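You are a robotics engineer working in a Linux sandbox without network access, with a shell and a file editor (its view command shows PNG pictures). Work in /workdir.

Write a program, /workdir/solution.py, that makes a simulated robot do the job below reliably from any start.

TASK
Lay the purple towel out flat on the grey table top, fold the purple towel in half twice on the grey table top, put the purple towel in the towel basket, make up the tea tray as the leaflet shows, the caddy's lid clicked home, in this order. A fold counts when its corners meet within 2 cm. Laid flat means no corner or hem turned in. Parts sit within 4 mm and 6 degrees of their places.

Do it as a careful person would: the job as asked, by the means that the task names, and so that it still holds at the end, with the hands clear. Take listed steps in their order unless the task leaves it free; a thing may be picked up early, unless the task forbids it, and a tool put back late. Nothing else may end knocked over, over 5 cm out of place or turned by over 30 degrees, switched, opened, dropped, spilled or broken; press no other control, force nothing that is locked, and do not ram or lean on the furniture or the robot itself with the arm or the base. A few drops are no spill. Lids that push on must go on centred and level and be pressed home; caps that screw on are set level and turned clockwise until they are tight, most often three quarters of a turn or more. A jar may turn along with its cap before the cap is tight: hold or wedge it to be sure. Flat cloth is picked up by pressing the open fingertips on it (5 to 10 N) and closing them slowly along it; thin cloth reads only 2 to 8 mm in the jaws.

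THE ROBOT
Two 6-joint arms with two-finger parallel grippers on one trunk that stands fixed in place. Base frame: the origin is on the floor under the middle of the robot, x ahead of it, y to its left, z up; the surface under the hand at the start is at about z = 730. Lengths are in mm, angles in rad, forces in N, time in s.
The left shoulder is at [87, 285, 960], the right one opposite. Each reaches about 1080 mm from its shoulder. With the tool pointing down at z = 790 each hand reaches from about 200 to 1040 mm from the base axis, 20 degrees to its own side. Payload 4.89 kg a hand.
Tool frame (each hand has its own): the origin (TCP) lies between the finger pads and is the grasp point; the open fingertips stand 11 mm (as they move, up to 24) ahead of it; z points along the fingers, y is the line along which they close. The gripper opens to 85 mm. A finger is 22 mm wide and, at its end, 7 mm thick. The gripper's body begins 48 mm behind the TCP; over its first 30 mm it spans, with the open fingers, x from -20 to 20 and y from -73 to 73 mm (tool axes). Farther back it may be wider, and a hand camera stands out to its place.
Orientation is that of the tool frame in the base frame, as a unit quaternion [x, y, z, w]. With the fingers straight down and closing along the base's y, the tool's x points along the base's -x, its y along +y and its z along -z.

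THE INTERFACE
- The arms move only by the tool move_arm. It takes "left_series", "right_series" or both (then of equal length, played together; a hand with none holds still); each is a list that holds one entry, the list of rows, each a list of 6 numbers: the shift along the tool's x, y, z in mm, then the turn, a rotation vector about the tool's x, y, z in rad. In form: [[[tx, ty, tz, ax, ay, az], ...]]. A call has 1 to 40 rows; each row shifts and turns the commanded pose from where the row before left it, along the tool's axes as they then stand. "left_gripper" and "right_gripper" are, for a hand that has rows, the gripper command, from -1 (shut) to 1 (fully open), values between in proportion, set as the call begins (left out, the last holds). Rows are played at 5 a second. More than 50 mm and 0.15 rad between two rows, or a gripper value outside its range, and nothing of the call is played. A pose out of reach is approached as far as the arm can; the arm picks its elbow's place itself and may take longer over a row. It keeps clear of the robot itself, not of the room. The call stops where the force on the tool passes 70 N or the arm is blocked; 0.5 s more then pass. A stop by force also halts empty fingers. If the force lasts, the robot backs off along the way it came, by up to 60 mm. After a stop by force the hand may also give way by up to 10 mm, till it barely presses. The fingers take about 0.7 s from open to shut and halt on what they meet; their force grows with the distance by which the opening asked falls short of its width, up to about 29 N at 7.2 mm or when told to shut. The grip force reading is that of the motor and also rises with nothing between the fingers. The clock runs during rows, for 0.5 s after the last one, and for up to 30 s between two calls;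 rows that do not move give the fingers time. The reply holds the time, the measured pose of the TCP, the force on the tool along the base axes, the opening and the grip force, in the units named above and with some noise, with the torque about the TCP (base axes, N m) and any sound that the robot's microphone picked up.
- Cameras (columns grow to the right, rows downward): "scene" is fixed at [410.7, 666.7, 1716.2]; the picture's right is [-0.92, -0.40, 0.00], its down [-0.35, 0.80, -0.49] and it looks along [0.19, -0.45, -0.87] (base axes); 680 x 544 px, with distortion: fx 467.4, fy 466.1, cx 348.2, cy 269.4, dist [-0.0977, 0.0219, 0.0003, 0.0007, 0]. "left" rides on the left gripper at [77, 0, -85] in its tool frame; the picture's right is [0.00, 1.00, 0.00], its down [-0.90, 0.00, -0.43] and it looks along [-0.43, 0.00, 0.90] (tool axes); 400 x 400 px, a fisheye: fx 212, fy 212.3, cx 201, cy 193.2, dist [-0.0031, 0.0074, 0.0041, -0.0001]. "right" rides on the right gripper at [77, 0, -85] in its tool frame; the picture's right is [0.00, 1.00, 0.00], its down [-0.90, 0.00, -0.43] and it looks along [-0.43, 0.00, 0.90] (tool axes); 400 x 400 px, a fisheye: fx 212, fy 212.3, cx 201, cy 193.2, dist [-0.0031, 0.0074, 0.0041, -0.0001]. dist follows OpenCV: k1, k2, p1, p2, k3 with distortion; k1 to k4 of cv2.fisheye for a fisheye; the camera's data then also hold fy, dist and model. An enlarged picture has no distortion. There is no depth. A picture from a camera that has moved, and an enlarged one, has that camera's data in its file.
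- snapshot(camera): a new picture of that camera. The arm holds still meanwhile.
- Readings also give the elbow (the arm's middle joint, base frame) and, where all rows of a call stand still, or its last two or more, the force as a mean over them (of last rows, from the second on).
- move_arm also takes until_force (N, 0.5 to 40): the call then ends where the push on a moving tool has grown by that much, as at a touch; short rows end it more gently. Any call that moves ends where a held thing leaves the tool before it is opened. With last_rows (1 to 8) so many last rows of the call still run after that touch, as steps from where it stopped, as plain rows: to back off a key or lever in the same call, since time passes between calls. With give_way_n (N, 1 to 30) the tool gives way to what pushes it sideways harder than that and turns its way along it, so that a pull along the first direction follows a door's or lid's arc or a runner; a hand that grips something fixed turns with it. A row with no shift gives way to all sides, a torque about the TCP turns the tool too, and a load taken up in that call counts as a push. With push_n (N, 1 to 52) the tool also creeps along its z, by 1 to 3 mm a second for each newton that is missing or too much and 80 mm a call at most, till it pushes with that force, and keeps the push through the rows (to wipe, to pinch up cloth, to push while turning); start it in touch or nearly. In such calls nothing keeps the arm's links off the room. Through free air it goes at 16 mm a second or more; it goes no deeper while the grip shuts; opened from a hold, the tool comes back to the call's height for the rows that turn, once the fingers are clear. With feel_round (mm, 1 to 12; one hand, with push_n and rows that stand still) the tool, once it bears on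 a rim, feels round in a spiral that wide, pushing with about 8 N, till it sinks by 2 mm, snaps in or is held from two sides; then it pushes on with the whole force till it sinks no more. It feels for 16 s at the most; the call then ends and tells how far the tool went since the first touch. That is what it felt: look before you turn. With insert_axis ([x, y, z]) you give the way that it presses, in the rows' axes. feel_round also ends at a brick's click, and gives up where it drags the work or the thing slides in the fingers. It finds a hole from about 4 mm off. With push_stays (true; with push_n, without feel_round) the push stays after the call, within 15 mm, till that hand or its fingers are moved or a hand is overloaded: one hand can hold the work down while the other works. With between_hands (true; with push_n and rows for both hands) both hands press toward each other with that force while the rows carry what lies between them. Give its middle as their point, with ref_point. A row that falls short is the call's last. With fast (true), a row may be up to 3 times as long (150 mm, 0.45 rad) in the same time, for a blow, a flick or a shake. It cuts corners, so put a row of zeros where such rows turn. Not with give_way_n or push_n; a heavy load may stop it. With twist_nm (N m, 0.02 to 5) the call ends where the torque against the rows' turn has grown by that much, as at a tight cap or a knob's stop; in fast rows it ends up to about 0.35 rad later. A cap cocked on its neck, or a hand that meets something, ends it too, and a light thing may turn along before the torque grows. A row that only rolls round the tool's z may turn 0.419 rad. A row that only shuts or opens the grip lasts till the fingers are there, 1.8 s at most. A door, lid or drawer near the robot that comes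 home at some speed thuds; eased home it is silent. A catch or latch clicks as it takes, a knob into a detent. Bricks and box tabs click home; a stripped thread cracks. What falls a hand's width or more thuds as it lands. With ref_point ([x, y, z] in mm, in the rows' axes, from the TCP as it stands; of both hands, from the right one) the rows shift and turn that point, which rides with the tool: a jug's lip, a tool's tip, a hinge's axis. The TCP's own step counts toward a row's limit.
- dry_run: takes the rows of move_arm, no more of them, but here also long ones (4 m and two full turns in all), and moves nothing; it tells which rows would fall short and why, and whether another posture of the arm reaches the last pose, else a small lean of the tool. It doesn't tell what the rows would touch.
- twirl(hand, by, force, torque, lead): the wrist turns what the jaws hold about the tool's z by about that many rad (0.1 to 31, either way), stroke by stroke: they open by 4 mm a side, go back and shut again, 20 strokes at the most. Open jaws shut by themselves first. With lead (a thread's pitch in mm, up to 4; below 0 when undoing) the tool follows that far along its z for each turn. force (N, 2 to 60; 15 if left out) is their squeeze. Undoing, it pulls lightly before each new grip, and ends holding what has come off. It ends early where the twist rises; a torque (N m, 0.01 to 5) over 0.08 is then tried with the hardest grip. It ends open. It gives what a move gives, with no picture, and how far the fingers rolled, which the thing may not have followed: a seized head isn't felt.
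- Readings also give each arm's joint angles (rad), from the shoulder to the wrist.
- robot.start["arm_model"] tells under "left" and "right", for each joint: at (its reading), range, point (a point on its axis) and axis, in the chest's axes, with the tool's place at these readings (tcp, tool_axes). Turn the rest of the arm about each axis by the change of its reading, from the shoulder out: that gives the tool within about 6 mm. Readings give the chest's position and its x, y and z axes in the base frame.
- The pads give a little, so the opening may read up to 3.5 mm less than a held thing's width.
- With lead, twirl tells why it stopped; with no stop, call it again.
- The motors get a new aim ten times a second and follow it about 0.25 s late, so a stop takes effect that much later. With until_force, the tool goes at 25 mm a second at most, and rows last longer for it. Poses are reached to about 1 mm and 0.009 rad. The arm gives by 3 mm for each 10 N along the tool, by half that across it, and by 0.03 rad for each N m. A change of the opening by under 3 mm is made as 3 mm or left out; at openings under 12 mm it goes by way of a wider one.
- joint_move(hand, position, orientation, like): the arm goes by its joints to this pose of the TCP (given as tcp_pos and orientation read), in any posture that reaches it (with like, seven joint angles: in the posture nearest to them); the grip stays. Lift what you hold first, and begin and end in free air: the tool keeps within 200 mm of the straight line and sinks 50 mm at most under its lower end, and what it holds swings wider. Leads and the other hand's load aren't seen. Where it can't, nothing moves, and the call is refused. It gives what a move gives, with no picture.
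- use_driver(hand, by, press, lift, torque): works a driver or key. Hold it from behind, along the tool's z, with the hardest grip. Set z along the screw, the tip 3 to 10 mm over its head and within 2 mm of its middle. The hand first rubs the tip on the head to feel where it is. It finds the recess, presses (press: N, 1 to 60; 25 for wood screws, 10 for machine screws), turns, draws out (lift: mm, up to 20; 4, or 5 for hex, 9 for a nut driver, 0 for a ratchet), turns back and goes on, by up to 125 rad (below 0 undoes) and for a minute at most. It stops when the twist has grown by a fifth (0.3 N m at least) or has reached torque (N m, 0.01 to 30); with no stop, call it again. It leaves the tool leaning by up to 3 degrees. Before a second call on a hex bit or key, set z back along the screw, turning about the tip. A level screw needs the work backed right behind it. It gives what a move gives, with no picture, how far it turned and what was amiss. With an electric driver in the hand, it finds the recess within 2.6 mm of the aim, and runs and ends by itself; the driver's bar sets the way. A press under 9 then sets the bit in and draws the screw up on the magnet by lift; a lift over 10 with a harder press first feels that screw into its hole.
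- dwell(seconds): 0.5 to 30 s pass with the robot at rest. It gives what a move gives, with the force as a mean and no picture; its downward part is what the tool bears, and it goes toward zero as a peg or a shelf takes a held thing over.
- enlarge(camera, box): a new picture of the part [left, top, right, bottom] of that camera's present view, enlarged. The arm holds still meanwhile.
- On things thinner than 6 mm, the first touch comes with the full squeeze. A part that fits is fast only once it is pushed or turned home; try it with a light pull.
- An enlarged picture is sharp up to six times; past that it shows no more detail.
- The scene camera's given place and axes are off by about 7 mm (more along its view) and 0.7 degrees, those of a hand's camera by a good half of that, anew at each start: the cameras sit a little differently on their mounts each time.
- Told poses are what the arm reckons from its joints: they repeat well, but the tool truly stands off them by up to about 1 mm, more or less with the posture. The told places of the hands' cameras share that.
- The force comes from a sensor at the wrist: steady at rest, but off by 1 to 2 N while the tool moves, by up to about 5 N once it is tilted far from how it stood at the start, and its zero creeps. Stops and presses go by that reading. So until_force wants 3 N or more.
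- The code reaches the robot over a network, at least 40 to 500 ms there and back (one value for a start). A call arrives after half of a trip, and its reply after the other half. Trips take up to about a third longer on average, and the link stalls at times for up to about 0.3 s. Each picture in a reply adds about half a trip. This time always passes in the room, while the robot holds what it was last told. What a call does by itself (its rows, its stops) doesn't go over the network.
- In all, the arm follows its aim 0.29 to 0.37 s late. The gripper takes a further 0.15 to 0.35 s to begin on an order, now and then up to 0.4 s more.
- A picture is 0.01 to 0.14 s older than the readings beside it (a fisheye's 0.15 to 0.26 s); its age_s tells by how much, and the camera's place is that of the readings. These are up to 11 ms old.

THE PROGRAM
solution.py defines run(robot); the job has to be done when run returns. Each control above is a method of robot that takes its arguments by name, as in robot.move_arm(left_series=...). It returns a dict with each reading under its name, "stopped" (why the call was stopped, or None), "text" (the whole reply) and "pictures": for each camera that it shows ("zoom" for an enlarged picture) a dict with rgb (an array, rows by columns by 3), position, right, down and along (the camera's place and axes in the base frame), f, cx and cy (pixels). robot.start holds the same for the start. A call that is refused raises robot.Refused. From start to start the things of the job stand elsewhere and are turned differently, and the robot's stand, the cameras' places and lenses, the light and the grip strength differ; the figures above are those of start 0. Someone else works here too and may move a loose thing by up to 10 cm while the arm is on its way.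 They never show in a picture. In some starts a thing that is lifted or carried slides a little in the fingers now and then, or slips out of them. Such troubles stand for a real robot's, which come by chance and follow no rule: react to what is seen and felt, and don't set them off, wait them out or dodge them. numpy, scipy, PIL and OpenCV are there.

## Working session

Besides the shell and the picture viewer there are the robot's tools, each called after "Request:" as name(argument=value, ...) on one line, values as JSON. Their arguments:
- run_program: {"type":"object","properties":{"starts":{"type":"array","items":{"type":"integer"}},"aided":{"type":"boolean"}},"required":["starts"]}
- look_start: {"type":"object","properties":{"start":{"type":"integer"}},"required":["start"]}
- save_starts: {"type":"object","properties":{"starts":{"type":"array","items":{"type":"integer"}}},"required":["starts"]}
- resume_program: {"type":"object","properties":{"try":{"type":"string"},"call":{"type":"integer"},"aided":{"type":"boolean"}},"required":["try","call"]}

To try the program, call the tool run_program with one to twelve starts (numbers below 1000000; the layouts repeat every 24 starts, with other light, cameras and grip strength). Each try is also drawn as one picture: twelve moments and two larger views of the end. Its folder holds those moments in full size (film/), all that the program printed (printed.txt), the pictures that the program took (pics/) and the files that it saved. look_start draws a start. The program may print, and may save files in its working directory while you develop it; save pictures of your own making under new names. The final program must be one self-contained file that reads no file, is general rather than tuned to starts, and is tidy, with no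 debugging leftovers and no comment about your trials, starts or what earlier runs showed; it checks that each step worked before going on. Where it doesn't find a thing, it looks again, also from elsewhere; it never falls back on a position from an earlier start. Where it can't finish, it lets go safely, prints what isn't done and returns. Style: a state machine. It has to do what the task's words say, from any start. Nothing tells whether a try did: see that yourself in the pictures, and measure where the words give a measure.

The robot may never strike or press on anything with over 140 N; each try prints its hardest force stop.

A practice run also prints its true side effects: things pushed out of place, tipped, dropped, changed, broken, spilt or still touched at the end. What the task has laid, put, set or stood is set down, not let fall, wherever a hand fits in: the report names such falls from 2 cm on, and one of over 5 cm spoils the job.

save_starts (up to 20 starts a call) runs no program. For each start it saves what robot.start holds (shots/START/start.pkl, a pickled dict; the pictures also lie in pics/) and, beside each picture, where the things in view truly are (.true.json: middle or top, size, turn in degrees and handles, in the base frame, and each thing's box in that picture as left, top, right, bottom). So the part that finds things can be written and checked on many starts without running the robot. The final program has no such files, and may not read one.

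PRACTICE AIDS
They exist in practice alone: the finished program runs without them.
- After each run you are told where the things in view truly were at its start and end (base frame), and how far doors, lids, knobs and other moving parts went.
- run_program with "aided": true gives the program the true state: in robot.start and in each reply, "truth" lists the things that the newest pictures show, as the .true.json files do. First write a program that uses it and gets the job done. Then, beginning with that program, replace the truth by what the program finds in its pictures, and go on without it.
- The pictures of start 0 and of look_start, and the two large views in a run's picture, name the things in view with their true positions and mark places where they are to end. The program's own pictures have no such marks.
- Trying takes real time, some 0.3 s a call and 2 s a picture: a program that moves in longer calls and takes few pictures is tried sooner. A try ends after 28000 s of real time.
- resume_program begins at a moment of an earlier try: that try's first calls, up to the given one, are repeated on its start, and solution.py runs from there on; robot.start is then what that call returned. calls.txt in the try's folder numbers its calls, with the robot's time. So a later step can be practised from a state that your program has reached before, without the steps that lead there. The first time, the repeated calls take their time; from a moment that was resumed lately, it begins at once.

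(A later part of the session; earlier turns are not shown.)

```bash
cd /workdir && cat src/c_survey.py src/d_plan.py
```

```text
# -------------------------------------------------------------------- survey

class Surveyor:
    """Finds the table and the things on it with the hands' cameras."""

    ROUND_KINDS = ("cup", "caddy", "outer lid", "teapot lid", "strainer", "inner lid")

    def __init__(self, rig, world):
        self.rig, self.world = rig, world
        self.calibrated = set()

    def find_table(self):
        """Learn the table's grey and find its front and left edges; the rest follows from its size."""
        for side, y in (("right", -180), ("left", 320)):
            self.rig.greys[side] = None
            self.rig.greys[side] = self.rig.look(side, np.array([760, y]), 190, 420).grey
        for target in ((540, 660), (540, 520), (540, 800), (640, 660), (440, 660)):
            view = self.rig.look("left", np.array(target), 230, 430)
            across = ticks(230, 1.0)
            front = self._edge(view, [line((x, target[1] - 200, TABLE_Z), (x, target[1] - 90, TABLE_Z), 20)
                                      for x in target[0] + across], np.array([1, 0, 0]))
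            if front is None:
                continue
            left = self._edge(view, [line((front[0] + 20, y, TABLE_Z), (front[0] + 150, y, TABLE_Z), 20)
                                     for y in target[1] + across], np.array([0, -1, 0]))
            if left is not None:
                self.world.front, self.world.left = front[0] + TABLE_MARGIN, left[1] - TABLE_MARGIN
                self.world.right = left[1] - TABLE_LENGTH + TABLE_MARGIN
                self.rig.arms["right"].right_limit = self.world.right + 30
                return
        raise Trouble("the table's corner was not found")

    @staticmethod
    def _edge(view, lines, inward):
        lines = np.array(lines)
        bare = [view.share("plain", lines + inward * depth) * view.share("no dark", lines + inward * depth)
                for depth in (4, 9, -4, -9)]
        scores = view.edge_strength(lines, inward, 1.5).mean(-1) * (np.mean(bare[:2], 0) - np.mean(bare[2:], 0))
        return lines[scores.argmax(), 0] if scores.max() > 0.15 else None

    def sweep(self, nudge):
        """Pictures of the whole table, as (hand, picture, target)."""
        world, shots = self.world, []
        for column, y in enumerate(np.linspace(world.left - 140, world.right + 140, 5)):
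            side = "left" if y > 0 else "right"
            for depth in (130, 400)[::1 if column % 2 == 0 else -1]:
                target = np.array([world.front + depth, y, TABLE_Z])
                view = self.rig.look(side, target, 215, 420 - abs(nudge), (0, nudge))
                shots.append((side, view.picture, target))
        return shots

    def find_leaflet(self, shots):
        """The middle and turn of the standing leaflet's foot: a long, bright edge at the back."""
        world, found = self.world, []
        views = [self.rig.view(side, picture) for side, picture, _ in shots]
        grid = at_height(np.stack(np.meshgrid(ticks(110, 2), ticks(600, 6), indexing="ij"), -1), TABLE_Z)
        for yaw in ticks(10, 1):
            points = turned(grid, yaw) + [world.front + 510, (world.left + world.right) / 2, 0]
            edges = sum(view.edge_strength(points, turned((1, 0, 0), yaw), 3, True) for view in views)
            edges = edges / np.maximum(sum(view.shows(points) for view in views), 1)
            scores = cv2.blur(edges, (int(LEAFLET_WIDTH / 6), 1), borderType=cv2.BORDER_CONSTANT)
            found.append((scores.max(), *points.reshape(-1, 3)[scores.argmax()], yaw))
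        score, *place = max(found)
        NOTE("leaflet", score, np.array(place))
        return np.array(place) if score > 0.2 else None

    def candidates(self, shots, kinds, z=TABLE_Z):
        """Every likely sighting on the table as (score, kind, place), best first."""
        world, found = self.world, []
        for side, picture, target in shots:
            view = self.rig.view(side, picture)
            for kind in kinds:
                for place, score in spot(view, kind, at_height(target, z), 250, 2):
                    if 0 < place[0] - world.front < 570 and world.right < place[1] < world.left:
                        found.append((score, kind, place))
        return sorted(found, key=lambda sighting: -sighting[0])

    def calibrate(self, side, sightings):
        """Learn how a camera sits on its hand by seeing one part from several sides."""
        arm = self.rig.arms[side]
        stations = [(0, 0, 0, 875), (90, 40, -60, 875), (150, 20, 50, 875), (-90, 0, 0, 875), (-60, 30, 0, 1040)]

        def poses(place):
            found = []
            for yaw, x, y, z in stations:
                choices = (np.array([*(place[:2] + turned((x + dx, y + dy), yaw)), z, yaw, 0, 0])
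                           for dx, dy in ((0, 0), (0, 70), (0, -70), (70, 0), (70, 70), (70, -70)))
                found += [pose for pose in choices if arm.reaches(pose)][:1]
            return found

        ranked = sorted((sighting for sighting in sightings if sighting[0] > 0.45),
                        key=lambda sighting: -len(poses(sighting[2])))
        for _, kind, place in ranked[:3]:
            seen = []
            for pose in poses(place):
                self.rig.make_way(side, pose)
                self.rig.travel({side: pose}, wait=3)
                middle = place[:3] + UP * SHAPES[kind].outline[0, :, 2].mean()
                view = View(self.rig.picture(side, middle, 60).picture)
                fitted, score, depth = view.fit(SHAPES[kind], place, 20, depth_span=12)
                if score > 0.25:
                    point = at_height(fitted, middle[2])
                    seen.append((view, point + unit(point - view.position) * depth))
            if len(seen) >= 3:
                mount, misfit = self._solve_mount(seen, middle[2])
                if misfit < 3:
                    self.rig.mounts[side] = mount
                    self.calibrated.add(side)
                    return
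        raise Trouble(f"the {side} camera could not be calibrated")

    @staticmethod
    def _solve_mount(seen, z):
        def misfits(unknowns):
            mount, point = unknowns[:6], at_height(unknowns[6:], z)
            parts = [mount[:3] / 4.0, mount[3:] / 0.45]
            for view, sighted in seen:
                measured = (sighted - view.position) @ view.axes
                expected = ((point - view.position) @ view.axes - mount[:3]) @ rotation(np.radians(mount[3:]))
                far = np.linalg.norm(expected)
                parts += [(unit(measured) * far - expected) / 0.4, [(np.linalg.norm(measured) / far - 1) / 0.012]]
            return np.concatenate(parts)

        result = least_squares(misfits, [0] * 6 + list(seen[0][1][:2]), loss="soft_l1")
        return result.x[:6], np.abs(result.fun[6:]).max()

    def survey(self):
        """Find the tray, the basket, the towel and all loose parts. Gives the kinds not found."""
        world, shots = self.world, []
        if world.front is None:
            self.find_table()
        for nudge in (0, 90):
            shots += self.sweep(nudge)
            for side in set(SIDES) - self.calibrated:
                self.calibrate(side, self.candidates(shots, self.ROUND_KINDS))
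            missing = self._read(shots)
            if not missing:
                break
        if {"leaflet", "tray", "basket"} & set(missing):
            raise Trouble("not found: " + ", ".join(missing))
        return missing

    def _read(self, shots):
        world = self.world
        world.leaflet = self.find_leaflet(shots)
        if world.leaflet is None:
            return ["leaflet"]
        trays = self.candidates(shots, ["tray"])
        baskets = self.candidates(shots, ["basket"]) or self.candidates(shots, ["full basket"])
        NOTE("trays", [round(t[0], 2) for t in trays], "baskets", [round(t[0], 2) for t in baskets])
        if not (trays and baskets):
            return ["basket" if trays else "tray"]
        tray = trays[0][2]
        if world.top_parts():
            # With its rings covered, the tray looks the same either way round.
            tray[3] = world.tray[3] + wrap(tray[3] - world.tray[3], 180)
        world.set_tray(tray)
        world.basket = baskets[0][2]
        outlines = [towel_outline(self.rig.view(side, picture), target, TABLE_Z + 8, world.tray)[0]
                    for side, picture, target in shots]
        world.towel = max((outline for outline in outlines if outline is not None), key=area, default=None)
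        world.parts = [part for part in world.parts if part.step is not None]
        wanted = [step.kind for step in LEAFLET if not world.seated(step)]
        for z, on_tray in ((TABLE_Z, False), (TABLE_Z + TRAY_FLOOR, True)):
            for score, kind, place in self.candidates(shots, set(wanted), z):
                if (kind in wanted and score > (0.5 if on_tray else 0.36)
                        and (box_gap(place, world.tray, world.tray[3], TRAY_HALF) < 0) == on_tray
                        and all(distance(place, part.place) > 36 for part in world.parts)):
                    world.parts.append(Part(kind, place))
                    wanted.remove(kind)
        return wanted + ["towel"] * (world.towel is None)

    def measure(self, kind, place):
        """The exact place of the tray or the basket, from a close look."""
        view = self.rig.look(self.rig.nearer(place), place, 170, 310)
        found = confirm(view, kind, place, 12, 3)
        if found is None:
            raise Trouble(f"the {kind} is not where it was")
        return found

    def measure_tray(self):
        self.world.set_tray(self.measure("tray rim", self.world.tray))

    def check_seat(self, part):
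        """See that a part which nothing covers sits in its place; if not, it counts as loose again."""
        rig, world, seat = self.rig, self.world, part.place
        view = rig.picture(rig.nearer(world.tray), seat[:3] + UP * 25, 115 if part.kind == "teapot" else 70)
        found = confirm(view, part.kind, seat, 8, 8 * (part.kind == "sweet"))
        KEEP_PART(view, part, seat, found)
        if found is None:
            world.parts.remove(part)
            raise Trouble(f"the {part.kind} is not in its place")
        if part.kind == "teapot":
            found[3] = teapot_yaw(view, found) or found[3]
        askew = abs(wrap(found[3] - seat[3]))
        NOTE("check", part.kind, found[:2] - seat[:2], askew)
        if distance(found, seat) > 3.7 or askew > 5:
            part.place, part.step = found, None
            raise Replan(f"the {part.kind} sits too far off its place")


# ------------------------------------------------------------------ planning

LIFT = 115.0
PEEK = 55.0
UNROUND = ("teapot", "sweet")


@dataclass
class Grasp:
    """A way to hold a part: the tool's pose with the part at the origin."""

    pose: np.ndarray
    steady: bool
    cost: float = 0.0

    def at(self, place):
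        return carried(self.pose, np.zeros(4), place)


@dataclass
class Move:
    part: Part
    side: str
    grasp: Grasp
    target: np.ndarray


def grasps(kind):
    """All ways to hold a kind of part. Only steady ones are exact enough for the tray."""
    build, found = BUILDS[kind], []
    if kind == "teapot":
        # It is wider than the jaws: they pinch its sloping shoulder, best opposite to the handle.
        for direction, flip in product((-135, *range(-50, 150, 15)), (1, -1)):
            tip = at_height(heading(direction) * 34, build.tip_z)
            found.append(Grasp(tip_pose(tip, build.width, direction - 90 * flip, 0, 28 * flip), True,
                               15 * abs(heading(direction + 5)[0])))
        return found
    yaws = (0, 180, 20, -20, 160, 200, 35, -35, 145, 215) if kind == "sweet" else range(0, 360, 15)
    for yaw, lean in product(yaws, (0, 15, -15, 25, -25, 35, -35, 45, -45)):
        # The low corner of a leaning fingertip takes the place of its middle.
        sine = np.sin(np.radians(lean))
        tip = at_height(heading(yaw) * 6 * np.sign(lean), build.tip_z + 11 * abs(sine))
        askew = abs(wrap(yaw, 180)) if kind == "sweet" else 0
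        for offset in ((-22, 0) if kind == "sweet" and not askew else (0,)):
            steady = not lean and (kind != "sweet" or offset < 0)
            found.append(Grasp(tip_pose(tip + [offset, 0, 0], build.width, yaw, lean), steady,
                               abs(lean) + 1.5 * askew + 5 * (offset < 0)))
    return found


def peeking(pose, length):
    """The pose moved on until the camera, rather than the held part, is over the same spot."""
    return shifted(pose, at_height(heading(pose[3]) * length, 0.0))


def openings(kind):
    """How wide the jaws open to take a part and to let go of it."""
    width = BUILDS[kind].width
    taking, leaving = {"teapot": (20, 14), "sweet": (36, 7)}.get(kind, (22, 11))
    return min(width + taking, FULL_OPEN), width + leaving


class Planner:
    """Chooses the hand, the grasp and the spot for moving a part."""

    def __init__(self, rig, world):
        self.rig, self.world = rig, world

    def _cost(self, side, pose, width, discs, picking):
        """What a pose costs, or None if it is out of reach or too tight."""
        arm = self.rig.arms[side]
        above = [shifted(pose, UP * LIFT)] + [backed_off(pose, LIFT)] * picking
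        if not all(arm.reaches(each) for each in (pose, *above)):
            return None
        approach = (0, 25, 60) if picking and pose[4:].any() else (0,)
        gap = min(self.world.clearance(discs, backed_off(pose, back), width) for back in approach)
        return None if gap < 3 + 2 * picking else 0.08 * abs(arm.posture(pose)[2]) - 1.5 * min(gap, 18)

    def picks(self, part, place, discs, steady_only):
        """The ways to take a part from a place as (cost, hand, grasp), cheapest first."""
        found = []
        for side, grasp in product(SIDES, grasps(part.kind)):
            if grasp.steady or not steady_only:
                cost = self._cost(side, grasp.at(place), openings(part.kind)[0], discs, True)
                if cost is not None:
                    found.append((cost + grasp.cost, side, grasp))
        return sorted(found, key=lambda pick: pick[0])

    def _best_move(self, part, picks, target, discs, peek=0.0):
        """The cheapest pick that can put the part on a target and reach beyond it; round parts may turn."""
        round_part = part.kind not in UNROUND
        moves, tried = [], set()
        for pick_cost, side, grasp in picks:
            if round_part and (side, grasp.pose[4]) in tried:
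                continue
            tried.add((side, grasp.pose[4]))
            for yaw in np.arange(0, 360, 10) if round_part else [target[3]]:
                place = np.array([*target[:3], yaw])
                pose = grasp.at(place)
                cost = self._cost(side, pose, openings(part.kind)[1], discs, False)
                if cost is not None and self.rig.arms[side].reaches(peeking(shifted(pose, UP * LIFT), peek)):
                    turn = abs(wrap(yaw - part.place[3]))
                    moves.append((pick_cost + cost + 0.02 * turn, Move(part, side, grasp, place)))
            if moves and (round_part or len(moves) > 3):
                break
        return min(moves, key=lambda move: move[0], default=(0, None))[1]

    def to_seat(self, part, seat, start=None):
        discs = self.world.discs(without=part)
        picks = self.picks(part, part.place if start is None else start, discs, True)
        return self._best_move(part, picks, seat, discs, PEEK)

    def to_spot(self, part, keep_out=None, seat=None):
        """A move to bare table, outside a region; if a seat is given, to where it is one move away."""
        world = self.world
        discs = world.discs(without=part)
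        picks = self.picks(part, part.place, discs, False)
        grid = np.mgrid[world.front:world.front + 500:20, world.right:world.left:20]
        spots = grid.reshape(2, -1).T
        radius = {"teapot": 92, "sweet": 42}.get(part.kind, 30)
        room = world.room(discs, spots) - radius
        usable = room > (12 if part.kind == "teapot" else 30)
        if keep_out is not None:
            usable &= keep_out(spots) > radius
        tray_arm = self.rig.arms[self.rig.nearer(world.tray)]
        stretch = np.linalg.norm(spots - tray_arm.base[:2], axis=1)
        costs = (np.linalg.norm(spots - part.place[:2], axis=1) * 0.3 - 2 * np.minimum(room, 48)
                 + 250 * (stretch > 880) + np.maximum(stretch - 780, 0))
        turns = sorted(range(-180, 180, 20), key=abs) if part.kind in UNROUND else [0]
        reach = {side: self.rig.arms[side].base[:2] for _, side, _ in picks}
        tried = []
        for spot_ in spots[usable][np.argsort(costs[usable])]:
            if (all(distance(spot_, base) > 1050 for base in reach.values())
                    or any(distance(spot_, other) < 35 for other in tried)):
                continue
            tried.append(spot_)
            for turn in turns:
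                target = np.array([*spot_, TABLE_Z, part.place[3] + turn])
                move = self._best_move(part, picks[:40], target, discs)
                if move and (seat is None or self.to_seat(part, seat, move.target)):
                    return move
            if len(tried) > 80:
                break
        return None
```

```bash
cd /workdir && cat src/e_parts.py src/dev.py
```

```text
# --------------------------------------------------------------------- parts

class Mover:
    """Takes parts from one place to another."""

    def __init__(self, rig, world):
        self.rig, self.world = rig, world
        self.holding = None

    def locate(self, move):
        """Take a part's exact place from a picture made on the way to it."""
        rig, part, side = self.rig, move.part, move.side
        hover = backed_off(move.grasp.at(part.place), LIFT)
        rig.make_way(side, hover)
        rig.travel({side: hover}, grip=openings(part.kind)[0], wait=3)
        view = rig.picture(side, part.place[:3] + UP * 25, 110 if part.kind == "teapot" else 70)
        sightings = spot(view, part.kind, part.place, 16)
        found = sightings[0][0] if sightings else confirm(view, part.kind, part.place)
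        if found is None:
            KEEP_FAIL(view, part.kind, part.place)
            raise Trouble(f"the {part.kind} is not where it was")
        if part.kind not in UNROUND:
            found[3] = part.place[3]
        turn, part.place = abs(wrap(found[3] - part.place[3])), found
        if turn > 12:
            raise Replan(f"the {part.kind} is turned otherwise than was thought")

    def pick(self, move):
        rig, part, side = self.rig, move.part, move.side
        build = BUILDS[part.kind]
        for _ in range(2):
            self.locate(move)
            pose = move.grasp.at(part.place)
            rig.go(side, backed_off(pose, 55), wait=2)
            still = confirm(rig.picture(side, part.place[:3] + UP * 25, 70), part.kind, part.place, 6)
            if still is not None and distance(still, part.place) < 3:
                break
            NOTE("SECOND LOOK", part.kind, None if still is None else still[:2] - part.place[:2])
        if rig.go(side, pose, until_force=6):
            rig.go(side, backed_off(rig.pose(side), 50))
            raise Trouble(f"the fingers met something on the way to the {part.kind}")
        # The fingers centre the part between them; in the other directions it stays as they meet it.
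        miss, closing = rig.pose(side)[:3] - pose[:3], tool_axes(pose)[:, 1]
        pose = shifted(pose, miss - closing * (miss @ closing))
        rig.grip([side], 0, wait=5)
        if not (build.fills(rig.width(side)) or part.kind == "sweet" and 20 < rig.width(side) < 32):
            raise Trouble(f"the {part.kind} is not properly between the fingers")
        move.grasp = Grasp(carried(pose, part.place, np.zeros(4)), move.grasp.steady)
        self.holding = move
        rig.go(side, shifted(pose, UP * 20), speed=60)
        if part.kind == "sweet" and distance(part.place, self.world.seat(LEAFLET[-1])) < 15:
            rig.go(side, self.beside_handle(shifted(pose, UP * 20)), speed=60)
        self.check_hold()

    def check_hold(self):
        move = self.holding
        if not BUILDS[move.part.kind].fills(self.rig.width(move.side)) or self.rig.squeeze(move.side) < 8:
            raise Slip(f"the {move.part.kind} has slid in the fingers")

    def beside_handle(self, pose):
        """The teapot's handle overhangs the sweet's place; this pose is next to that and clear of it."""
        return shifted(pose, turned((0, -20, 0), self.world.tray[3]))

    def passing_height(self, move, pose, discs):
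        """The least height of the tool at which hand and part clear what is under a pose."""
        place = carried(np.zeros(6), move.grasp.pose, pose)[:4]
        part = Part(move.part.kind, place).discs()
        part[:, 3] = place[2]
        hull = pose[:3] + gripper_points(BUILDS[move.part.kind].width) @ tool_axes(pose).T
        own = np.concatenate([part, np.insert(hull, 2, 0, axis=1)])
        apart = np.linalg.norm(own[:, None, :2] - discs[:, :2], axis=-1) - own[:, None, 2] - discs[:, 2]
        rises = (discs[:, 3] + 15 - own[:, None, 3])[apart < 20]
        return pose[2] + rises.max(initial=TABLE_Z + 20 - place[2])

    def way(self, move, goal):
        """A way for the held part to a pose, round what is on the table or closely over it."""
        world, arm = self.world, self.rig.arms[move.side]
        start, goal = self.rig.pose(move.side), arm.unwound(goal)
        discs, length = world.discs(without=move.part), distance(start, goal)
        aside = np.array([*turned(unit(goal[:2] - start[:2]), 90), 0, 0, 0, 0])
        ways = []
        for bulge in ticks(min(length / 2, 240), 60):
            shares = np.linspace(0, 1, int((length + abs(bulge) + abs(goal[3] - start[3])) / 25) + 2)
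            poses = start + np.outer(shares, goal - start) + np.outer(np.sin(np.pi * shares) * bulge, aside)
            heights = np.array([self.passing_height(move, pose, discs) for pose in poses])
            heights[-1] = max(heights[-1], goal[2])
            along = np.cumsum(np.linalg.norm(np.diff(poses[:, :2], axis=0, prepend=poses[:1, :2]), axis=1))
            poses[:, 2] = (heights - np.maximum(np.abs(along[:, None] - along) - 12, 0)).max(1)
            inside = poses[1:-1, :3]
            if abs(bulge) < 1 or (all(map(arm.reaches, poses[1:-1])) and (world.border_gap(inside) > 90).all()):
                ways.append((np.maximum(poses[:, 2] - move.grasp.pose[2] - TABLE_Z - 15, 0).sum(), list(poses)))
        return min(ways, key=lambda way: way[0])[1]

    def above(self, move, place):
        """The pose in which the part hangs over a place."""
        pose = move.grasp.at(place)
        clear = self.passing_height(move, pose, self.world.discs(without=move.part))
        return with_height(pose, max(clear, pose[2] + 45, move.grasp.pose[2] + TABLE_Z + 60))

    def carry(self, move):
        """Bring the part to where the camera sees past it onto its target."""
        pose = self.above(move, move.target)
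        peek = next((each for each in (peeking(pose, PEEK), peeking(pose, PEEK / 2))
                     if not pose[4] and self.rig.arms[move.side].reaches(each)), pose)
        way = self.way(move, peek)
        NOTE("way", [int(p[2] - move.grasp.pose[2] - TABLE_Z) for p in way])
        self.rig.make_way(move.side, *way)
        self.rig.go(move.side, *way, speed=150, wait=3)
        self.check_hold()

    def touch_down(self, side, pose, start=22.0):
        """Lower a part from above a pose until it touches. Gives how far above the pose that was."""
        rig = self.rig
        rig.go(side, shifted(pose, UP * start), speed=120)
        heights = [*np.arange(start - 4, 8, -4), *np.arange(7.5, -12, -1.5)]
        if not rig.go(side, *[shifted(pose, UP * height) for height in heights], until_force=4):
            raise Trouble("the part found nothing to stand on")
        return rig.pose(side)[2] - pose[2]

    def tip_in(self, side, pose, foot):
        """Put the far edge of the teapot's foot into its ring first, so that the ring guides it."""
        rig, far = self.rig, at_height(unit(foot[:2] - pose[:2]), 0.0)
        edge = foot + far * 28
        turn = rotation(np.cross(UP, far) * np.radians(7))
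        tipped = pose_from(edge + turn @ (pose[:3] - edge), turn @ tool_axes(pose))
        early = self.touch_down(side, shifted(tipped, -far * 3), 24)
        lift = UP * (early + 0.8)
        rig.go(side, shifted(tipped, far + lift), shifted(pose, far + lift), speed=10)
        NOTE("tipped", early, rig.force(side))
        if not rig.go(side, shifted(pose, far * 0.3 + lift), shifted(pose, far * 0.3 - UP * 8), speed=7, until_force=4):
            raise Trouble("the part found nothing to stand on")
        return rig.pose(side)[2] - pose[2]

    def lower_into(self, move, step, place, start):
        """Lower the held part into its socket. On the rim, try aside, first where the rim pushes it."""
        rig, side = self.rig, move.side
        pose, unloaded = move.grasp.at(place), rig.force(side)
        if step.kind == "teapot":
            early = self.tip_in(side, pose, place[:3])
        else:
            early = self.touch_down(side, pose, start)
        NOTE("seated", step.kind, early)
        if early < step.slack or early > step.rim + 2.5:
            return early < step.slack

        def sinks():
            rig.grip([side], 0, wait=6, push_n=5)
            NOTE("pecked", turned(rig.pose(side)[:3] - pose[:3], -pose[3]), turned(rig.force(side) - unloaded, -pose[3]))
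            return rig.pose(side)[2] - pose[2] < step.slack

        if sinks():
            return True
        pushed = bearing(rig.force(side) - unloaded)
        for angle in pushed + np.array([0, 60, -60, 180, 120, -120]):
            over = with_height(pose, pose[2] + step.rim + 1.5)
            rig.go(side, with_height(rig.pose(side), over[2]), shifted(over, at_height(heading(angle) * 2.2, 0.0)), speed=30)
            if sinks():
                return True
        return False

    def release(self, move, place):
        rig, side = self.rig, move.side
        rig.grip([side], openings(move.part.kind)[1], wait=4)
        self.holding = None
        move.part.place = np.array(place)
        pose = rig.pose(side)
        clear = backed_off(pose, 30) if move.part.kind == "teapot" else shifted(pose, UP * 30)
        rig.go(side, clear, speed=80)
        rig.go(side, with_height(clear, rig.SAFE_Z))

    def park(self, move):
        """Set a part on a bare spot of the table."""
        rig, side = self.rig, move.side
        self.pick(move)
        self.carry(move)
        view = rig.picture(side, move.target[:3], 80)
        if view.share("plain", move.target[:3] + ring(0, 34, 0, 60)) < 0.6:
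            raise Trouble("the spot for a part is no longer free")
        self.set_down(move, move.target)

    def set_down(self, move, place, start=22.0):
        pose = move.grasp.at(place)
        self.rig.go(move.side, with_height(pose, self.rig.pose(move.side)[2]))
        NOTE("set down", move.part.kind, self.touch_down(move.side, pose, start))
        self.release(move, place)

    def put_back(self):
        """Set a part that is still held back where it came from; it may hang lower than it did."""
        rig, move = self.rig, self.holding
        if move and rig.width(move.side) > 1.5:
            if distance(rig.pose(move.side), move.grasp.at(move.part.place)) > 5:
                way = self.way(move, self.above(move, move.part.place))
                rig.go(move.side, *[shifted(pose, UP * 20) for pose in way], speed=120)
            self.set_down(move, move.part.place, min(45, rig.pose(move.side)[2] - move.grasp.at(move.part.place)[2]))
        self.holding = None

    def seat(self, move, step):
        """Set a part into its place on the tray."""
        rig, side = self.rig, move.side
        self.pick(move)
        self.carry(move)
        socket = np.array([*move.target[:2], TABLE_Z + step.socket_z, self.world.tray[3]])
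        view = rig.picture(side, socket[:3] + UP * SHAPES[step.socket].outline[0, :, 2].mean(), 65)
        socket = confirm(view, step.socket, socket, 5)
        if socket is None:
            raise Trouble(f"the place for the {step.kind} is not where it was")
        NOTE("socket", step.socket, socket[:2] - move.target[:2])
        place = np.array([*socket[:2], *move.target[2:]])
        pose, snaps = move.grasp.at(place), rig.snaps
        way_in = [with_height(pose, rig.pose(side)[2])]
        if step.kind == "sweet":
            beside = self.beside_handle(shifted(pose, UP * 17))
            way_in = [with_height(beside, rig.pose(side)[2]), beside, shifted(pose, UP * 17)]
        rig.go(side, way_in[0], wait=3)
        if way_in[1:] and rig.go(side, *way_in[1:], until_force=4):
            raise Trouble("the sweet met something on its way under the handle")
        if not self.lower_into(move, step, place, {"strainer": 42, "sweet": 17}.get(step.kind, 24)):
            rig.go(side, *way_in[::-1], speed=60)
            self.put_back()
            raise Replan(f"the {step.kind} does not go into its place")
        if step.kind == "outer lid":
            self.press_home(side, snaps)
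            NOTE("pressed", rig.pose(side)[2] - pose[2], rig.snaps - snaps)
        self.release(move, place)

    def press_home(self, side, snaps):
        """Press the held lid down until the microphone has heard more than so many snaps."""
        for options in ({"push_n": 25}, {"push_n": 32, "feel_round": 3}):
            self.rig.grip([side], 0, wait=6, **options)
            if self.rig.snaps > snaps:
                return
        raise Trouble("the caddy's lid did not click")

    def slide_tray(self, shift):
        """Pull the empty tray sideways by its wall."""
        rig, world = self.rig, self.world
        side = rig.nearer(world.tray)
        quarter = max(range(4), key=lambda each: heading(world.tray[3] + 90 * each)[1] * shift)
        outward = world.tray[3] + 90 * quarter
        wall = at_height(world.tray[:2] + heading(outward) * (TRAY_HALF[quarter % 2] - 2), TABLE_Z + 13.5)
        pose = tip_pose(wall, 4, wrap(outward - 90, 180))
        rig.make_way(side, pose)
        rig.travel({side: shifted(pose, UP * 40)}, grip=22)
        if rig.go(side, pose, until_force=6):
            raise Trouble("the fingers met something on the way to the tray's wall")
        rig.grip([side], 0, wait=5)
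        if not 1 < rig.width(side) < 9:
            raise Trouble("the tray's wall is not between the fingers")
        rig.go(side, shifted(pose, (0, shift, 1)), speed=50)
        rig.grip([side], 22)
        rig.go(side, shifted(rig.pose(side), UP * 40))
        world.set_tray(world.tray + [0, shift, 0, 0])


# ======================= DEV ONLY =======================
import json, os, pickle, time, sys
def start_no():
    try: return int(os.getcwd().split('start')[-1])
    except Exception: return 0
LOG=open('log.txt','a') if 'runs' in os.getcwd() else sys.stdout
def log(*a):
    np.set_printoptions(precision=1,suppress=True,linewidth=200)
    print(*a,file=LOG,flush=True)
class Spy:
    """wraps robot: logs calls, keeps truth"""
    def __init__(s,robot):
        s.robot=robot; s.start=robot.start; s.Refused=robot.Refused; s.truth={}; s.n=s.n0=0; s.note(robot.start); s.t0=time.time()
    def note(s,r):
        L=r.get('truth') or []
        for n in {t['name'] for t in L}:
            new=[t for t in L if t['name']==n]
            if n=='celadon cup' and len(new)==1 and n in s.truth:
                old=sorted(s.truth[n],key=lambda t:distance(t['centre'],new[0]['centre']))
                if len(old)==2: new=new+old[1:]
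                elif distance(old[0]['centre'],new[0]['centre'])>50: new=new+old
            s.truth[n]=new
    def __getattr__(s,name):
        f=getattr(s.robot,name)
        def g(**k):
            r=f(**k); s.n+=1; s.note(r); s.last=r
            if name=='move_arm':
                for h in SIDES:
                    if h+'_series' in k:
                        p=pose_from(r[h+'_tcp_pos'],Rotation.from_quat(r[h+'_orientation']).as_matrix())
                        log(f"   #{s.n} {r['clock']} {h[0]} {np.round(p,1).tolist()} F{r[h+'_contact_force']} w{r[h+'_grip_width']} g{r[h+'_grip_force']} j{r[h+'_joint angles'][6]*57.3:.0f}",{a:b for a,b in k.items() if not a.endswith(('series','gripper'))} or '',(r['stopped'] or '')[:90],[l[:300] for l in r['text'].split('\n') if l.split(':')[0] not in r] or '')
            else: log(f'   #{s.n} {name} {k}')
            return r
        return g
def keep(name,view,**extra):
    with open(name+'.pkl','wb') as f: pickle.dump(dict(picture={k:v for k,v in view.picture.items() if k!='rgb'},png=cv2.imencode('.png',view.rgb)[1],**extra),f)
def NOTE(*a): log('  *',*[round(float(x),2) if isinstance(x,(float,np.floating)) else x for x in a])
NAMES={'teapot':'clay teapot','strainer':'tea strainer','teapot lid':'clay teapot lid','caddy':'copper caddy','inner lid':'inner caddy lid','outer lid':'outer caddy lid','cup':'celadon cup','sweet':'wrapped sweet','tray':'lacquer tea tray','basket':'towel basket'}
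def true_place(spy,kind,near):
    L=spy.truth.get(NAMES[kind])
    if not L: return None
    t=min(L,key=lambda t:distance(t['centre'],near)); c=np.array(t['centre'][:2],float)
    if kind=='teapot': c-=turned([-10,-21.5],t['yaw'])
    return np.array([*c,t['foot_top_z'][0],t['yaw'],t['tilt']])
KN=[0]
def KEEP(view,outline): KN[0]+=1; keep(f'towel{KN[0]}',view,outline=outline,grey=view.grey,position=view.position,axes=view.axes)
TUNES={}
def TUNE(k,v): return TUNES.get(k,v)
def towel_truth(spy,label):
    t=spy.truth['purple towel'][0]; k=np.array(t['own_corners']); log('TOWEL',label,k.astype(int).tolist(),t['lies_open'],t['top_z']); return k
def world_errors(spy,world):
    for kind,p in [('tray',world.tray),('basket',world.basket)]+[(q.kind,q.place) for q in world.parts]:
        t=true_place(spy,kind,p)
        if t is not None: log('  err',kind,p,t[:2]-p[:2],round(wrap(t[3]-p[3],90 if kind=='basket' else 360),1) if kind in('tray','basket','teapot','sweet') else '')
def dump_state(job,name='state.pkl'):
    w=job.world; d={k:v for k,v in vars(w).items() if k!='parts'}
    d['parts']=[(p.kind,p.place,None if p.step is None else [i for i,s in enumerate(LEAFLET) if s is p.step][0]) for p in w.parts]
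    pickle.dump((d,job.rig.mounts,job.rig.greys,job.towel.zone,job.tray_home,job.towel.folds,job.stowed,job.corners,job.towel.last_held),open(name,'wb'))
def load_state(job,state):
    d,job.rig.mounts,job.rig.greys,job.towel.zone,job.tray_home,job.towel.folds,job.stowed,job.corners=state[:8]; job.towel.last_held=state[8] if len(state)>8 else []
    vars(job.world).update(d); job.world.parts=[Part(k,np.array(p),None if i is None else LEAFLET[i]) for k,p,i in d['parts']]
    job.rig.arms['right'].right_limit=job.world.right+30; job.surveyor.calibrated=set(SIDES)

SPY=[None]
def spread_of(k): return max(distance(a,b) for a in k for b in k)
def STATE(job,state):
    spy=SPY[0]
    if spy.n-spy.n0>TUNE('calls',750): raise RuntimeError('dev call limit')
    log(f'=== {state} call {spy.n} real {time.time()-spy.t0:.0f}')
    if job.world.tray is not None:
        try: dump_state(job,f'state{spy.n}.pkl')
        except Exception as e: log('dump',e)
def JUDGED(job):
    spy=SPY[0]
    if 'purple towel' in spy.truth:
        t=spy.truth['purple towel'][0]; k=np.array(t['own_corners'])
        log('TOWEL folds',job.towel.folds,'ok' if job.corners is not None else 'BAD','spread %.0f'%spread_of(k),k.astype(int).tolist(),t['lies_open'],t['top_z'])
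    if job.corners is None and TUNE('skip',0) and (job.towel.spreads>=TUNE('skip',0) or job.towel.overhang()<40):
        log('SKIP towel'); job.stowed=True; return True
def KEEP_PART(view,part,seat,found):
    KN[0]+=1; spy=SPY[0]; t=true_place(spy,part.kind,seat); tt=true_place(spy,'tray',seat)
    keep(f'part{KN[0]}',view,kind=part.kind,seat=seat,found=found,true=t,grey=view.grey,position=view.position,axes=view.axes)
    if t is not None and tt is not None:
        s=local_point(tt[:4],(*part.step.seat,0)); log('PART',part.kind,'true off',t[:2]-s[:2],'z',t[2],'yaw',round(wrap(t[3]-tt[3]),1),'tilt',t[4],'tray err',tt[:2]-SPY[1].world.tray[:2])
def resumed(robot):
    spy=Spy(robot); spy.n=spy.n0=CALL0
    pics={h:spy.snapshot(camera=h)['pictures'][h] for h in SIDES}
    r=spy.move_arm(left_series=[[[0.]*6]],right_series=[[[0.]*6]])
    spy.start={**r,'pictures':pics,'arm_model':MODEL}
    job=Job(spy); SPY[:]=[spy,job]; load_state(job,SAVED); return spy,job
def dev_run(robot,at=None):
    import traceback
    if at: spy,job=resumed(robot)
    else: spy=Spy(robot); job=Job(spy); SPY[:]=[spy,job]
    job.MOST_VISITS={**job.MOST_VISITS,'survey':TUNE('surveys',5)}
    if TUNE('only','')=='tray': job.stowed=True
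    if TUNE('only','')=='towel': job.return_tray=lambda: None
    try: job.run(*([at] if at else []))
    except Exception: log(traceback.format_exc()); print(traceback.format_exc())
    log('real',time.time()-spy.t0)
def KEEP_FAIL(view,kind,place):
    KN[0]+=1; keep(f'fail{KN[0]}',view,kind=kind,place=place,grey=view.grey,position=view.position,axes=view.axes); log('saved fail',KN[0])
def TRUE_OFF(kind,expected,pose):
    t=true_place(SPY[0],kind,expected)
    return '' if t is None else ('true',turned(t[:3]-expected[:3],-pose[3]),'tilt',t[4])

def shot(spy,side,name,target=None,radius=60):
    rig=SPY[1].rig
    v=rig.picture(side,np.array(target,float),radius); cv2.imwrite(name+'.png',np.ascontiguousarray(v.rgb[...,::-1])); return v
def rel(spy,label):
    t=spy.truth['purple towel'][0]; k=np.array(t['own_corners'])
    log('CORNERS',label,'spread %.0f'%spread_of(k),k[0].astype(int).tolist(),(k[1:]-k[0]).astype(int).tolist(),t['lies_open'],t['top_z'],'mid',t['centre']); return k
def peek(spy,label):
    spy.snapshot(camera='scene'); return rel(spy,label)
def watch(side,target,az,dist,elev):
    rig=SPY[1].rig
    cam=np.array(target,float)-dist*np.array([*(heading(az)*np.cos(np.radians(elev))),-np.sin(np.radians(elev))])
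    pose=np.array([*cam,az,90-elev-25.5,0]); pose=shifted(pose,-tool_axes(pose)@CAMERA_ON_TOOL)
    log('watch',pose,rig.arms[side].reaches(pose)); rig.travel({side:pose},grip=85,wait=3)
def TRACE(e):
    import traceback
    return '' if isinstance(e,Trouble) else 'UNEXPECTED '+traceback.format_exc()
```

```bash
cd /workdir && cat src/f_towel.py
```

```text
# --------------------------------------------------------------------- towel

def heap_tips(outline):
    """The outline's points that stand out most, as (sharpness, point, outward direction)."""
    low = outline.min(0) - 70
    mask = np.zeros((outline.max(0) - low + 70).astype(int)[::-1], np.float32)
    cv2.fillPoly(mask, [np.round(outline - low).astype(np.int32)], 1.0)

    def cloth_round(radius):
        offsets = ring(0, radius, 0, 150)[:, :2]
        x, y = np.moveaxis(np.round(outline[:, None] + offsets - low).astype(int), -1, 0)
        return mask[y, x], offsets

    near, offsets = cloth_round(30)
    sharpness = 1 - near.mean(1) - cloth_round(65)[0].mean(1)
    tips = []
    for index in np.argsort(-sharpness):
        if sharpness[index] > 0.1 and all(distance(outline[index], tip[1]) > 45 for tip in tips):
            tips.append((sharpness[index], outline[index], -unit(near[index] @ offsets)))
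    return tips[:6]


def rectangle_corners(outline, slack):
    """The corners of a four-sided outline, from near left round by near right; None if one is missing."""
    centre, _, angle = cv2.minAreaRect(outline.astype(np.float32))
    angle = wrap(angle, 90)
    corners = []
    for signs in np.array([(-1, 1), (-1, -1), (1, -1), (1, 1)]):
        points = turned(outline - centre, -angle) * signs
        inward = points[points.sum(1).argmax()] - points
        hems = [points[(np.abs(inward[:, axis]) < slack) & (np.abs(inward[:, 1 - axis] - 22) < 14), axis]
                for axis in (0, 1)]
        if min(map(len, hems)) < 10:
            return None
        corners.append(centre + turned([np.median(hem) for hem in hems] * signs, angle))
    return np.array(corners)


def disorder(view, corners, z):
    """How much of the pattern inside a rectangle runs askew, in its worst quarter."""
    u, v = np.meshgrid(*[np.linspace(0.06, 0.94, 96)] * 2)
    points = np.stack([(1 - u) * (1 - v), u * (1 - v), u * v, (1 - u) * v], -1) @ corners
    light = cv2.GaussianBlur(view.sample(view.tones[..., 1], at_height(points, TABLE_Z + z)), (0, 0), 1.3)
    along, across = np.gradient(light)
    tensor = cv2.GaussianBlur(np.dstack([along * across, along ** 2 + across ** 2]), (0, 0), 2)
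    tensor[..., 0] = 2 * np.abs(tensor[..., 0])
    quarters = cv2.resize(tensor, (2, 2), interpolation=cv2.INTER_AREA)
    return float((quarters[..., 0] / quarters[..., 1]).max())


def side_lengths(corners):
    """The lengths of the near, right, far and left side."""
    return np.linalg.norm(corners - np.roll(corners, -1, 0), axis=1)


def corner_axes(corners):
    """The directions away from the robot and to the left, along a rectangle's sides."""
    left = unit(corners[0] - corners[1] + corners[3] - corners[2]
                + turned(corners[3] - corners[0] + corners[2] - corners[1], 90))
    return turned(left, -90), left


class Towel:
    """Spreads, folds and stows the towel."""

    NEAR_HEM = 34.0
    HANDS_APART = 248.0
    PAD_BEARING = 10.0
    # By the number of folds: the height of the edges, and the limits of the width and the depth.
    FORMS = [(5, (298, 332), (298, 332)), (10, (300, 338), (145, 164)), (14, (145, 180), (145, 174))]

    def __init__(self, rig, world):
        self.rig, self.world = rig, world
        self.zone = None
        self.holders = []
        self.folds = 0
        self.spreads = 0
        self.inset = 26.0
        self.last_held = []

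    def middle(self):
        return (self.world.towel.min(0) + self.world.towel.max(0)) / 2

    def look(self, centre):
        """Take the towel's outline from a picture that shows all of it."""
        rig, world = self.rig, self.world
        for radius, height in ((225, 430), (260, 490), (260, 490)):
            view = rig.look(rig.nearer(centre), centre, radius, height)
            outline, whole = towel_outline(view, centre, TABLE_Z + self.FORMS[self.folds][0], world.tray)
            if outline is None:
                break
            world.towel = outline
            if whole:
                KEEP(view, outline)
                return view
            centre = self.middle()
        raise Trouble("the towel is not where it was")

    def tidy_corners(self, view):
        """The corners if the towel lies as it should after its folds, with nothing turned in."""
        outline = self.world.towel
        z, widths, depths = self.FORMS[self.folds]
        corners = rectangle_corners(outline, 22 if self.folds else 12)
        if corners is None:
            return None
        sides = side_lengths(corners)
        NOTE("tidy?", self.folds, corners.round().tolist(), sides, depth_inside(outline, corners),
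             area(outline) / area(corners), disorder(view, corners, z))
        if self.in_basket():
            widths = depths = (140, 186)
        tidy = (all(low < length < high for length, (low, high) in zip(sides, (widths, depths) * 2))
                and depth_inside(outline, corners).min() > -13 - 3 * self.folds
                and area(outline) > 0.94 * area(corners)
                and disorder(view, corners, z) < 0.32)
        return corners if tidy else None

    def overhang(self):
        """How far the towel stands out over the basket's rim."""
        basket = self.world.basket
        return box_gap(self.world.towel, basket, basket[3], BASKET_HALF).max()

    def in_basket(self):
        return self.overhang() < 15

    def approach(self, poses, width, start, push):
        """Come down on the cloth with open fingers until they press on it."""
        rig = self.rig
        rig.travel({side: shifted(pose, UP * 70) for side, pose in poses.items()}, grip=width)
        rig.move({side: [shifted(pose, UP * start)] for side, pose in poses.items()}, speed=120)
        rig.grip(poses, width, wait=3 + int(start / 3), push_n=push)
        self.holders = sorted({*self.holders, *poses})

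    def pinch_hems(self, hems, width, inset, thickness, push=8):
        """Pinch all layers at (point, outward): the outer finger slides on the table, the inner one stays."""
        rig = self.rig

        def pose(side, opening):
            point, outward = hems[side]
            facing = (1, -1 if side == "left" else 1) if thickness < 10 else (0, -1)
            yaw = max(bearing(outward) + np.array([-90, 90]), key=lambda each: heading(each) @ facing)
            tilt = np.arcsin(min(0.35 if thickness < 10 else 0.52, thickness / (opening + 7)))
            middle = point - outward * (inset - max(opening, 8) / 2)
            tip = at_height(middle, TABLE_Z + (opening / 2 + 7) * np.sin(tilt))
            return tip_pose(tip, opening, wrap(yaw), 0, -np.degrees(tilt) * (heading(yaw + 90) @ outward))

        self.approach({side: pose(side, width) for side in hems}, width, 4, push)
        openings_ = width * np.array([1, 0.66, 0.38, 0] if width < 50 else [1, 0.72, 0.5, 0.3, 0])
        for before, after in zip(openings_, openings_[1:]):
            steps = {side: (pose(side, after) - pose(side, before)) * [1, 1, 0, 1, 1, 1] for side in hems}
            rig.move({side: [rig.pose(side) + step] for side, step in steps.items()}, grip=after, wait=1,
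                     speed=max(np.linalg.norm(step[:2]) for step in steps.values()) * 1.7, push_n=push)
        self.check_hold()

    def check_hold(self):
        if any(self.rig.width(side) < 1.5 for side in self.holders):
            raise Slip("the towel is not between the fingers")

    def lift_off(self, paths, **options):
        """Take open fingers off the cloth, which can feel to the hand like a slip."""
        self.holders = []
        try:
            self.rig.move(paths, speed=120, **options)
        except Slip:
            self.rig.move(paths, speed=120, **options)

    def let_go(self, rise=80):
        poses = {side: self.rig.pose(side) for side in self.holders}
        self.last_held = [pose[:2] for pose in poses.values()]
        self.rig.grip(poses, max(30, *map(self.rig.width, poses)))
        self.lift_off({side: [shifted(pose, UP * rise)] for side, pose in poses.items()})

    def lay_down(self):
        """After trouble, put a towel that is still held on the folding place."""
        if not self.holders:
            return
        if max(self.rig.pose(side)[2] for side in self.holders) > 900:
            self.lay_out(self.HANDS_APART - 30)
        else:
            self.rig.move({side: [with_height(self.rig.pose(side), min(self.rig.pose(side)[2], TABLE_Z + 70))]
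                           for side in self.holders}, speed=100)
            self.let_go()

    def tip_grips(self):
        """Poses for both hands on the tips that most likely are neighbouring corners, else for one."""
        rig, world = self.rig, self.world
        discs = world.discs(without="towel")
        options = {side: [] for side in SIDES}
        for (sharpness, point, outward), side in product(heap_tips(world.towel), SIDES):
            yaw = bearing(outward) + (-90 if side == "left" else 90)
            pose = tip_pose(at_height(point - outward * self.inset, TABLE_Z + 6), 46, wrap(yaw))
            if rig.arms[side].reaches(pose) and abs(pose[3]) < 135 and world.clearance(discs, pose, 46) > 3:
                stale = any(distance(point, held) < 90 for held in self.last_held)
                options[side].append((sharpness - 0.3 * stale, pose))
        pairs = [(a + b + distance(left, right) / 1500, left, right)
                 for (a, left), (b, right) in product(options["left"], options["right"])
                 if left[1] - right[1] > 130 and distance(left, right) < TOWEL_SIDE - 15]
        if pairs:
            return dict(zip(SIDES, max(pairs, key=lambda pair: pair[0])[1:]))
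        singles = [(sharpness, side, pose) for side in SIDES for sharpness, pose in options[side]]
        if not singles:
            raise Trouble("no corner of the towel can be reached")
        _, side, pose = max(singles, key=lambda single: single[0])
        return {side: pose}

    def side_by_side(self, x, y, z, splay, apart):
        """Poses for the holding hands round a point, turned toward each other by the splay."""
        signs = (1, -1) if len(self.holders) == 2 else (0,)
        return {side: np.array([x, y + sign * apart / 2, z, -sign * splay, 0, 0])
                for side, sign in zip(self.holders, signs)}

    def lead(self, stations, apart, **options):
        poses = [self.side_by_side(*station, apart) for station in stations]
        return self.rig.move({side: [each[side] for each in poses] for side in self.holders}, **options)

    def pinch_tips(self, grips):
        """Pinch the cloth at the poses and try the hold with a short lift; a poor hold is let go again."""
        rig = self.rig
        poses = list(grips.values())
        # Hands that are far apart close in on each other, so as not to stretch the cloth between them.
        give = unit(at_height(poses[-1] - poses[0], 0.0)) * 0.35 * (distance(poses[0], poses[-1]) > 255)
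        self.approach(grips, 46, 16, 7)
        for before, after in ((46, 25), (25, 12), (12, 0)):
            rig.move({side: [shifted(rig.pose(side), sign * give * (before - after))]
                      for side, sign in zip(grips, (1, -1))}, speed=12, grip=after, wait=2, push_n=7)
        low = {side: [shifted(rig.pose(side), UP * 3)] for side in grips}
        rig.move({side: [shifted(rig.pose(side), UP * 40)] for side in grips}, speed=80, wait=2)
        firm = all(rig.width(side) > 2.9 for side in grips)
        NOTE("pinched", [rig.width(side) for side in grips])
        self.inset = 26.0 if firm else 34.0
        if not firm:
            rig.move(low, speed=80)
            self.let_go()
            self.last_held = []
        return firm

    def spread(self):
        """Lift the towel by two corners and draw it onto the table over the front edge. Gives where it lies then."""
        rig, grips = self.rig, self.tip_grips()
        self.folds, self.spreads = 0, self.spreads + 1
        rig.rest(*set(SIDES) - set(grips))
        if not self.pinch_tips(grips):
            return self.middle()
        poses = [rig.pose(side) for side in grips]
        above = (*(np.mean(poses, 0)[:2] - [40, 0]), 1120 if len(grips) == 2 else 1230, 0)
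        apart = min(distance(poses[0], poses[-1]), self.HANDS_APART)
        self.lead([above], apart, speed=140)
        if len(grips) == 2:
            taut = self.lead([above], self.HANDS_APART, until_force=5)
            apart = distance(rig.pose("left"), rig.pose("right")) - 10 * taut
        self.check_hold()
        self.lay_out(apart)
        return self.zone

    def lay_out(self, apart):
        front, y = self.world.front, self.zone[1]
        high = max(self.rig.pose(side)[2] for side in self.holders)
        far = front + self.NEAR_HEM + 147 + self.HANDS_APART / 2
        self.lead([(front - 40, y, high, 0), (front - 40, y, 950, 0)], apart, speed=200, wait=2)
        self.lead([(front + 62, y, 860, 0), (front + 162, y, 800, 22), (far, y, 775, 45), (far, y, 760, 45)],
                  apart, speed=125)
        self.smooth_corners()
        self.let_go()

    def smooth_corners(self):
        """Open the fingers so that the inner ones hold the cloth down and the outer ones stroke the corners flat."""
        rig = self.rig
        outward = {side: at_height(heading(rig.pose(side)[3] + (90 if side == "left" else -90)), 0.0)
                   for side in self.holders}
        for before, after in ((6, 22), (22, 46)):
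            rig.move({side: [shifted(rig.pose(side), outward[side] * (after - before) / 2)] for side in outward},
                     grip=after, wait=1, speed=(after - before) * 0.85)

    def flip(self, flips, rise, lift=80):
        """Lead the pinched hems over in an arc. Flips are (start, end, yaw, lean) by hand."""
        self.rig.move({side: [tip_pose(at_height(start + (end - start) * (1 - np.cos(angle)) / 2,
                                                 TABLE_Z + 12 + rise * angle / np.pi + TUNE("h", 100) * np.sin(angle)),
                                       0, yaw, lean) for angle in np.linspace(0, np.pi, 12)[1:]]
                       for side, (start, end, yaw, lean) in flips.items()})
        self.check_hold()
        self.folds += 1
        self.let_go(lift)

    def fold_first(self, corners):
        """Both hands bring the far corners onto the near ones.

        The upper layer goes a little to the left, as it will be the inner one of the second fold.
        """
        away, left = corner_axes(corners)
        hems, flips = {}, {}
        for side, far, near, sign, short in (("left", 3, 0, 1, TUNE("f1l", 45)), ("right", 2, 1, -1, TUNE("f1r", 55))):
            inward = -left * sign * 20
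            hems[side] = (corners[far] + inward, away)
            flips[side] = (corners[far] + inward - away * 30,
                           corners[near] + inward + away * short + left * TUNE("skew", 10),
                           bearing(away) - 90 * sign, 0)
        self.pinch_hems(hems, 40, 34, 4)
        self.flip(flips, TUNE("z1", 4))

    def fold_second(self, corners):
        """Both hands, one behind the other, bring the right end of the strip onto the left one."""
        away, left = corner_axes(corners)
        hems, flips = {}, {}
        for side, start, end, inward, lean in (("right", 1, 0, TUNE("in2", 25), 25), ("left", 2, 3, -22, 0)):
            hems[side] = (corners[start] + away * inward, -left)
            flips[side] = (hems[side][0] + left * 32, corners[end] + away * inward - left * TUNE("f2", 44),
                           bearing(away), lean)
        self.rig.rest("left")
        self.pinch_hems({"right": hems["right"]}, 44, 36, 8)
        start, _, yaw, lean = flips["right"]
        self.rig.go("right", tip_pose(at_height(start, TABLE_Z + 12), 0, yaw, lean))
        self.pinch_hems({"left": hems["left"]}, 44, 36, 8)
        self.flip(flips, TUNE("z2", 14), 50)
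        self.last_held = [corners[0]]
        # The right hand is under the left forearm and leaves sideways.
        self.rig.move({"left": [shifted(self.rig.pose("left"), UP * 70)],
                       "right": [shifted(self.rig.pose("right"), (0, -220, 10))]})

    def open_corner(self, corners):
        """The folded towel's corner at which its four corners meet, and the direction from there to its middle."""
        corner = min(corners, key=lambda each: distance(each, self.last_held[0]))
        return corner, unit(corners.mean(0) - corner)

    def turn_pad(self, corners):
        """Slide the folded towel round under open fingertips until its open corner points at the robot."""
        rig = self.rig
        corner, inward = self.open_corner(corners)
        turn, goal = wrap(self.PAD_BEARING - bearing(inward)), self.zone + [-10, -55]
        for side, half_turn in product(SIDES[::-1], (0, 180)):
            start = tip_pose(at_height(corners.mean(0), TABLE_Z + 5), 74, bearing(inward) + half_turn)
            way = np.linspace(start, [*goal, start[2], start[3] + turn, 0, 0], 4)
            if all(map(rig.arms[side].reaches, way)):
                break
        else:
            raise Trouble("the folded towel cannot be reached")
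        rig.make_way(side, *way)
        rig.travel({side: shifted(start, UP * 35)}, grip=74)
        rig.go(side, start, until_force=4)
        rig.go(side, *[with_height(pose, rig.pose(side)[2]) for pose in way[1:]], speed=50, push_n=6, wait=1)
        self.last_held = [goal - heading(self.PAD_BEARING) * distance(corner, start)]
        self.lift_off({side: [shifted(rig.pose(side), UP * 60)]}, grip=FULL_OPEN)
        return goal

    def landing(self):
        """The path on which the right hand lays the hanging towel along one of the basket's diagonals."""
        basket, arm = self.world.basket, self.rig.arms["right"]
        stations = ((150, 252), (150, 165), (118, 116), (76, 73), (38, 42), (0, 22))
        paths = []
        for direction in wrap(basket[3] + 45 + 90 * np.arange(4)):
            path = [tip_pose(at_height(basket[:2] + heading(direction) * (ahead - 58), TABLE_Z + height),
                             12, direction - 90, 0, 25) for ahead, height in stations]
            short = max(distance(pose, arm.within(pose)) for pose in path)
            if short < 60 and all(arm.reaches(arm.within(pose), 0) for pose in path):
                paths.append((3 * short + abs(direction - self.PAD_BEARING), path))
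        if not paths:
            raise Trouble("the basket cannot be reached")
        return min(paths, key=lambda path: path[0])[1]

    def stow(self, corners):
        """Lift the folded towel by its four corners and lay it into the basket."""
        rig, side, path = self.rig, "right", self.landing()
        corner, inward = self.open_corner(corners)
        rig.rest(OTHER[side])
        self.pinch_hems({side: (corner, -inward)}, 76, 62, 12, 16)
        rig.go(side, *[tip_pose(at_height(corner + inward * ahead, TABLE_Z + height), 12, bearing(inward) - 90, 0, roll)
                       for ahead, height, roll in ((65, 28, 30), (72, 68, 25), (90, 138, 25), (100, 248, 25))],
               speed=100, wait=3)
        self.check_hold()
        rig.go(side, path[0], speed=130, wait=3)
        self.check_hold()
        rig.go(side, *path[1:], speed=80, wait=1)
        self.last_held = [rig.pose(side)[:2]]
        rig.grip([side], 30)
        clear = backed_off(rig.pose(side), 55)
        self.lift_off({side: [clear, shifted(clear, UP * 60)]})
```

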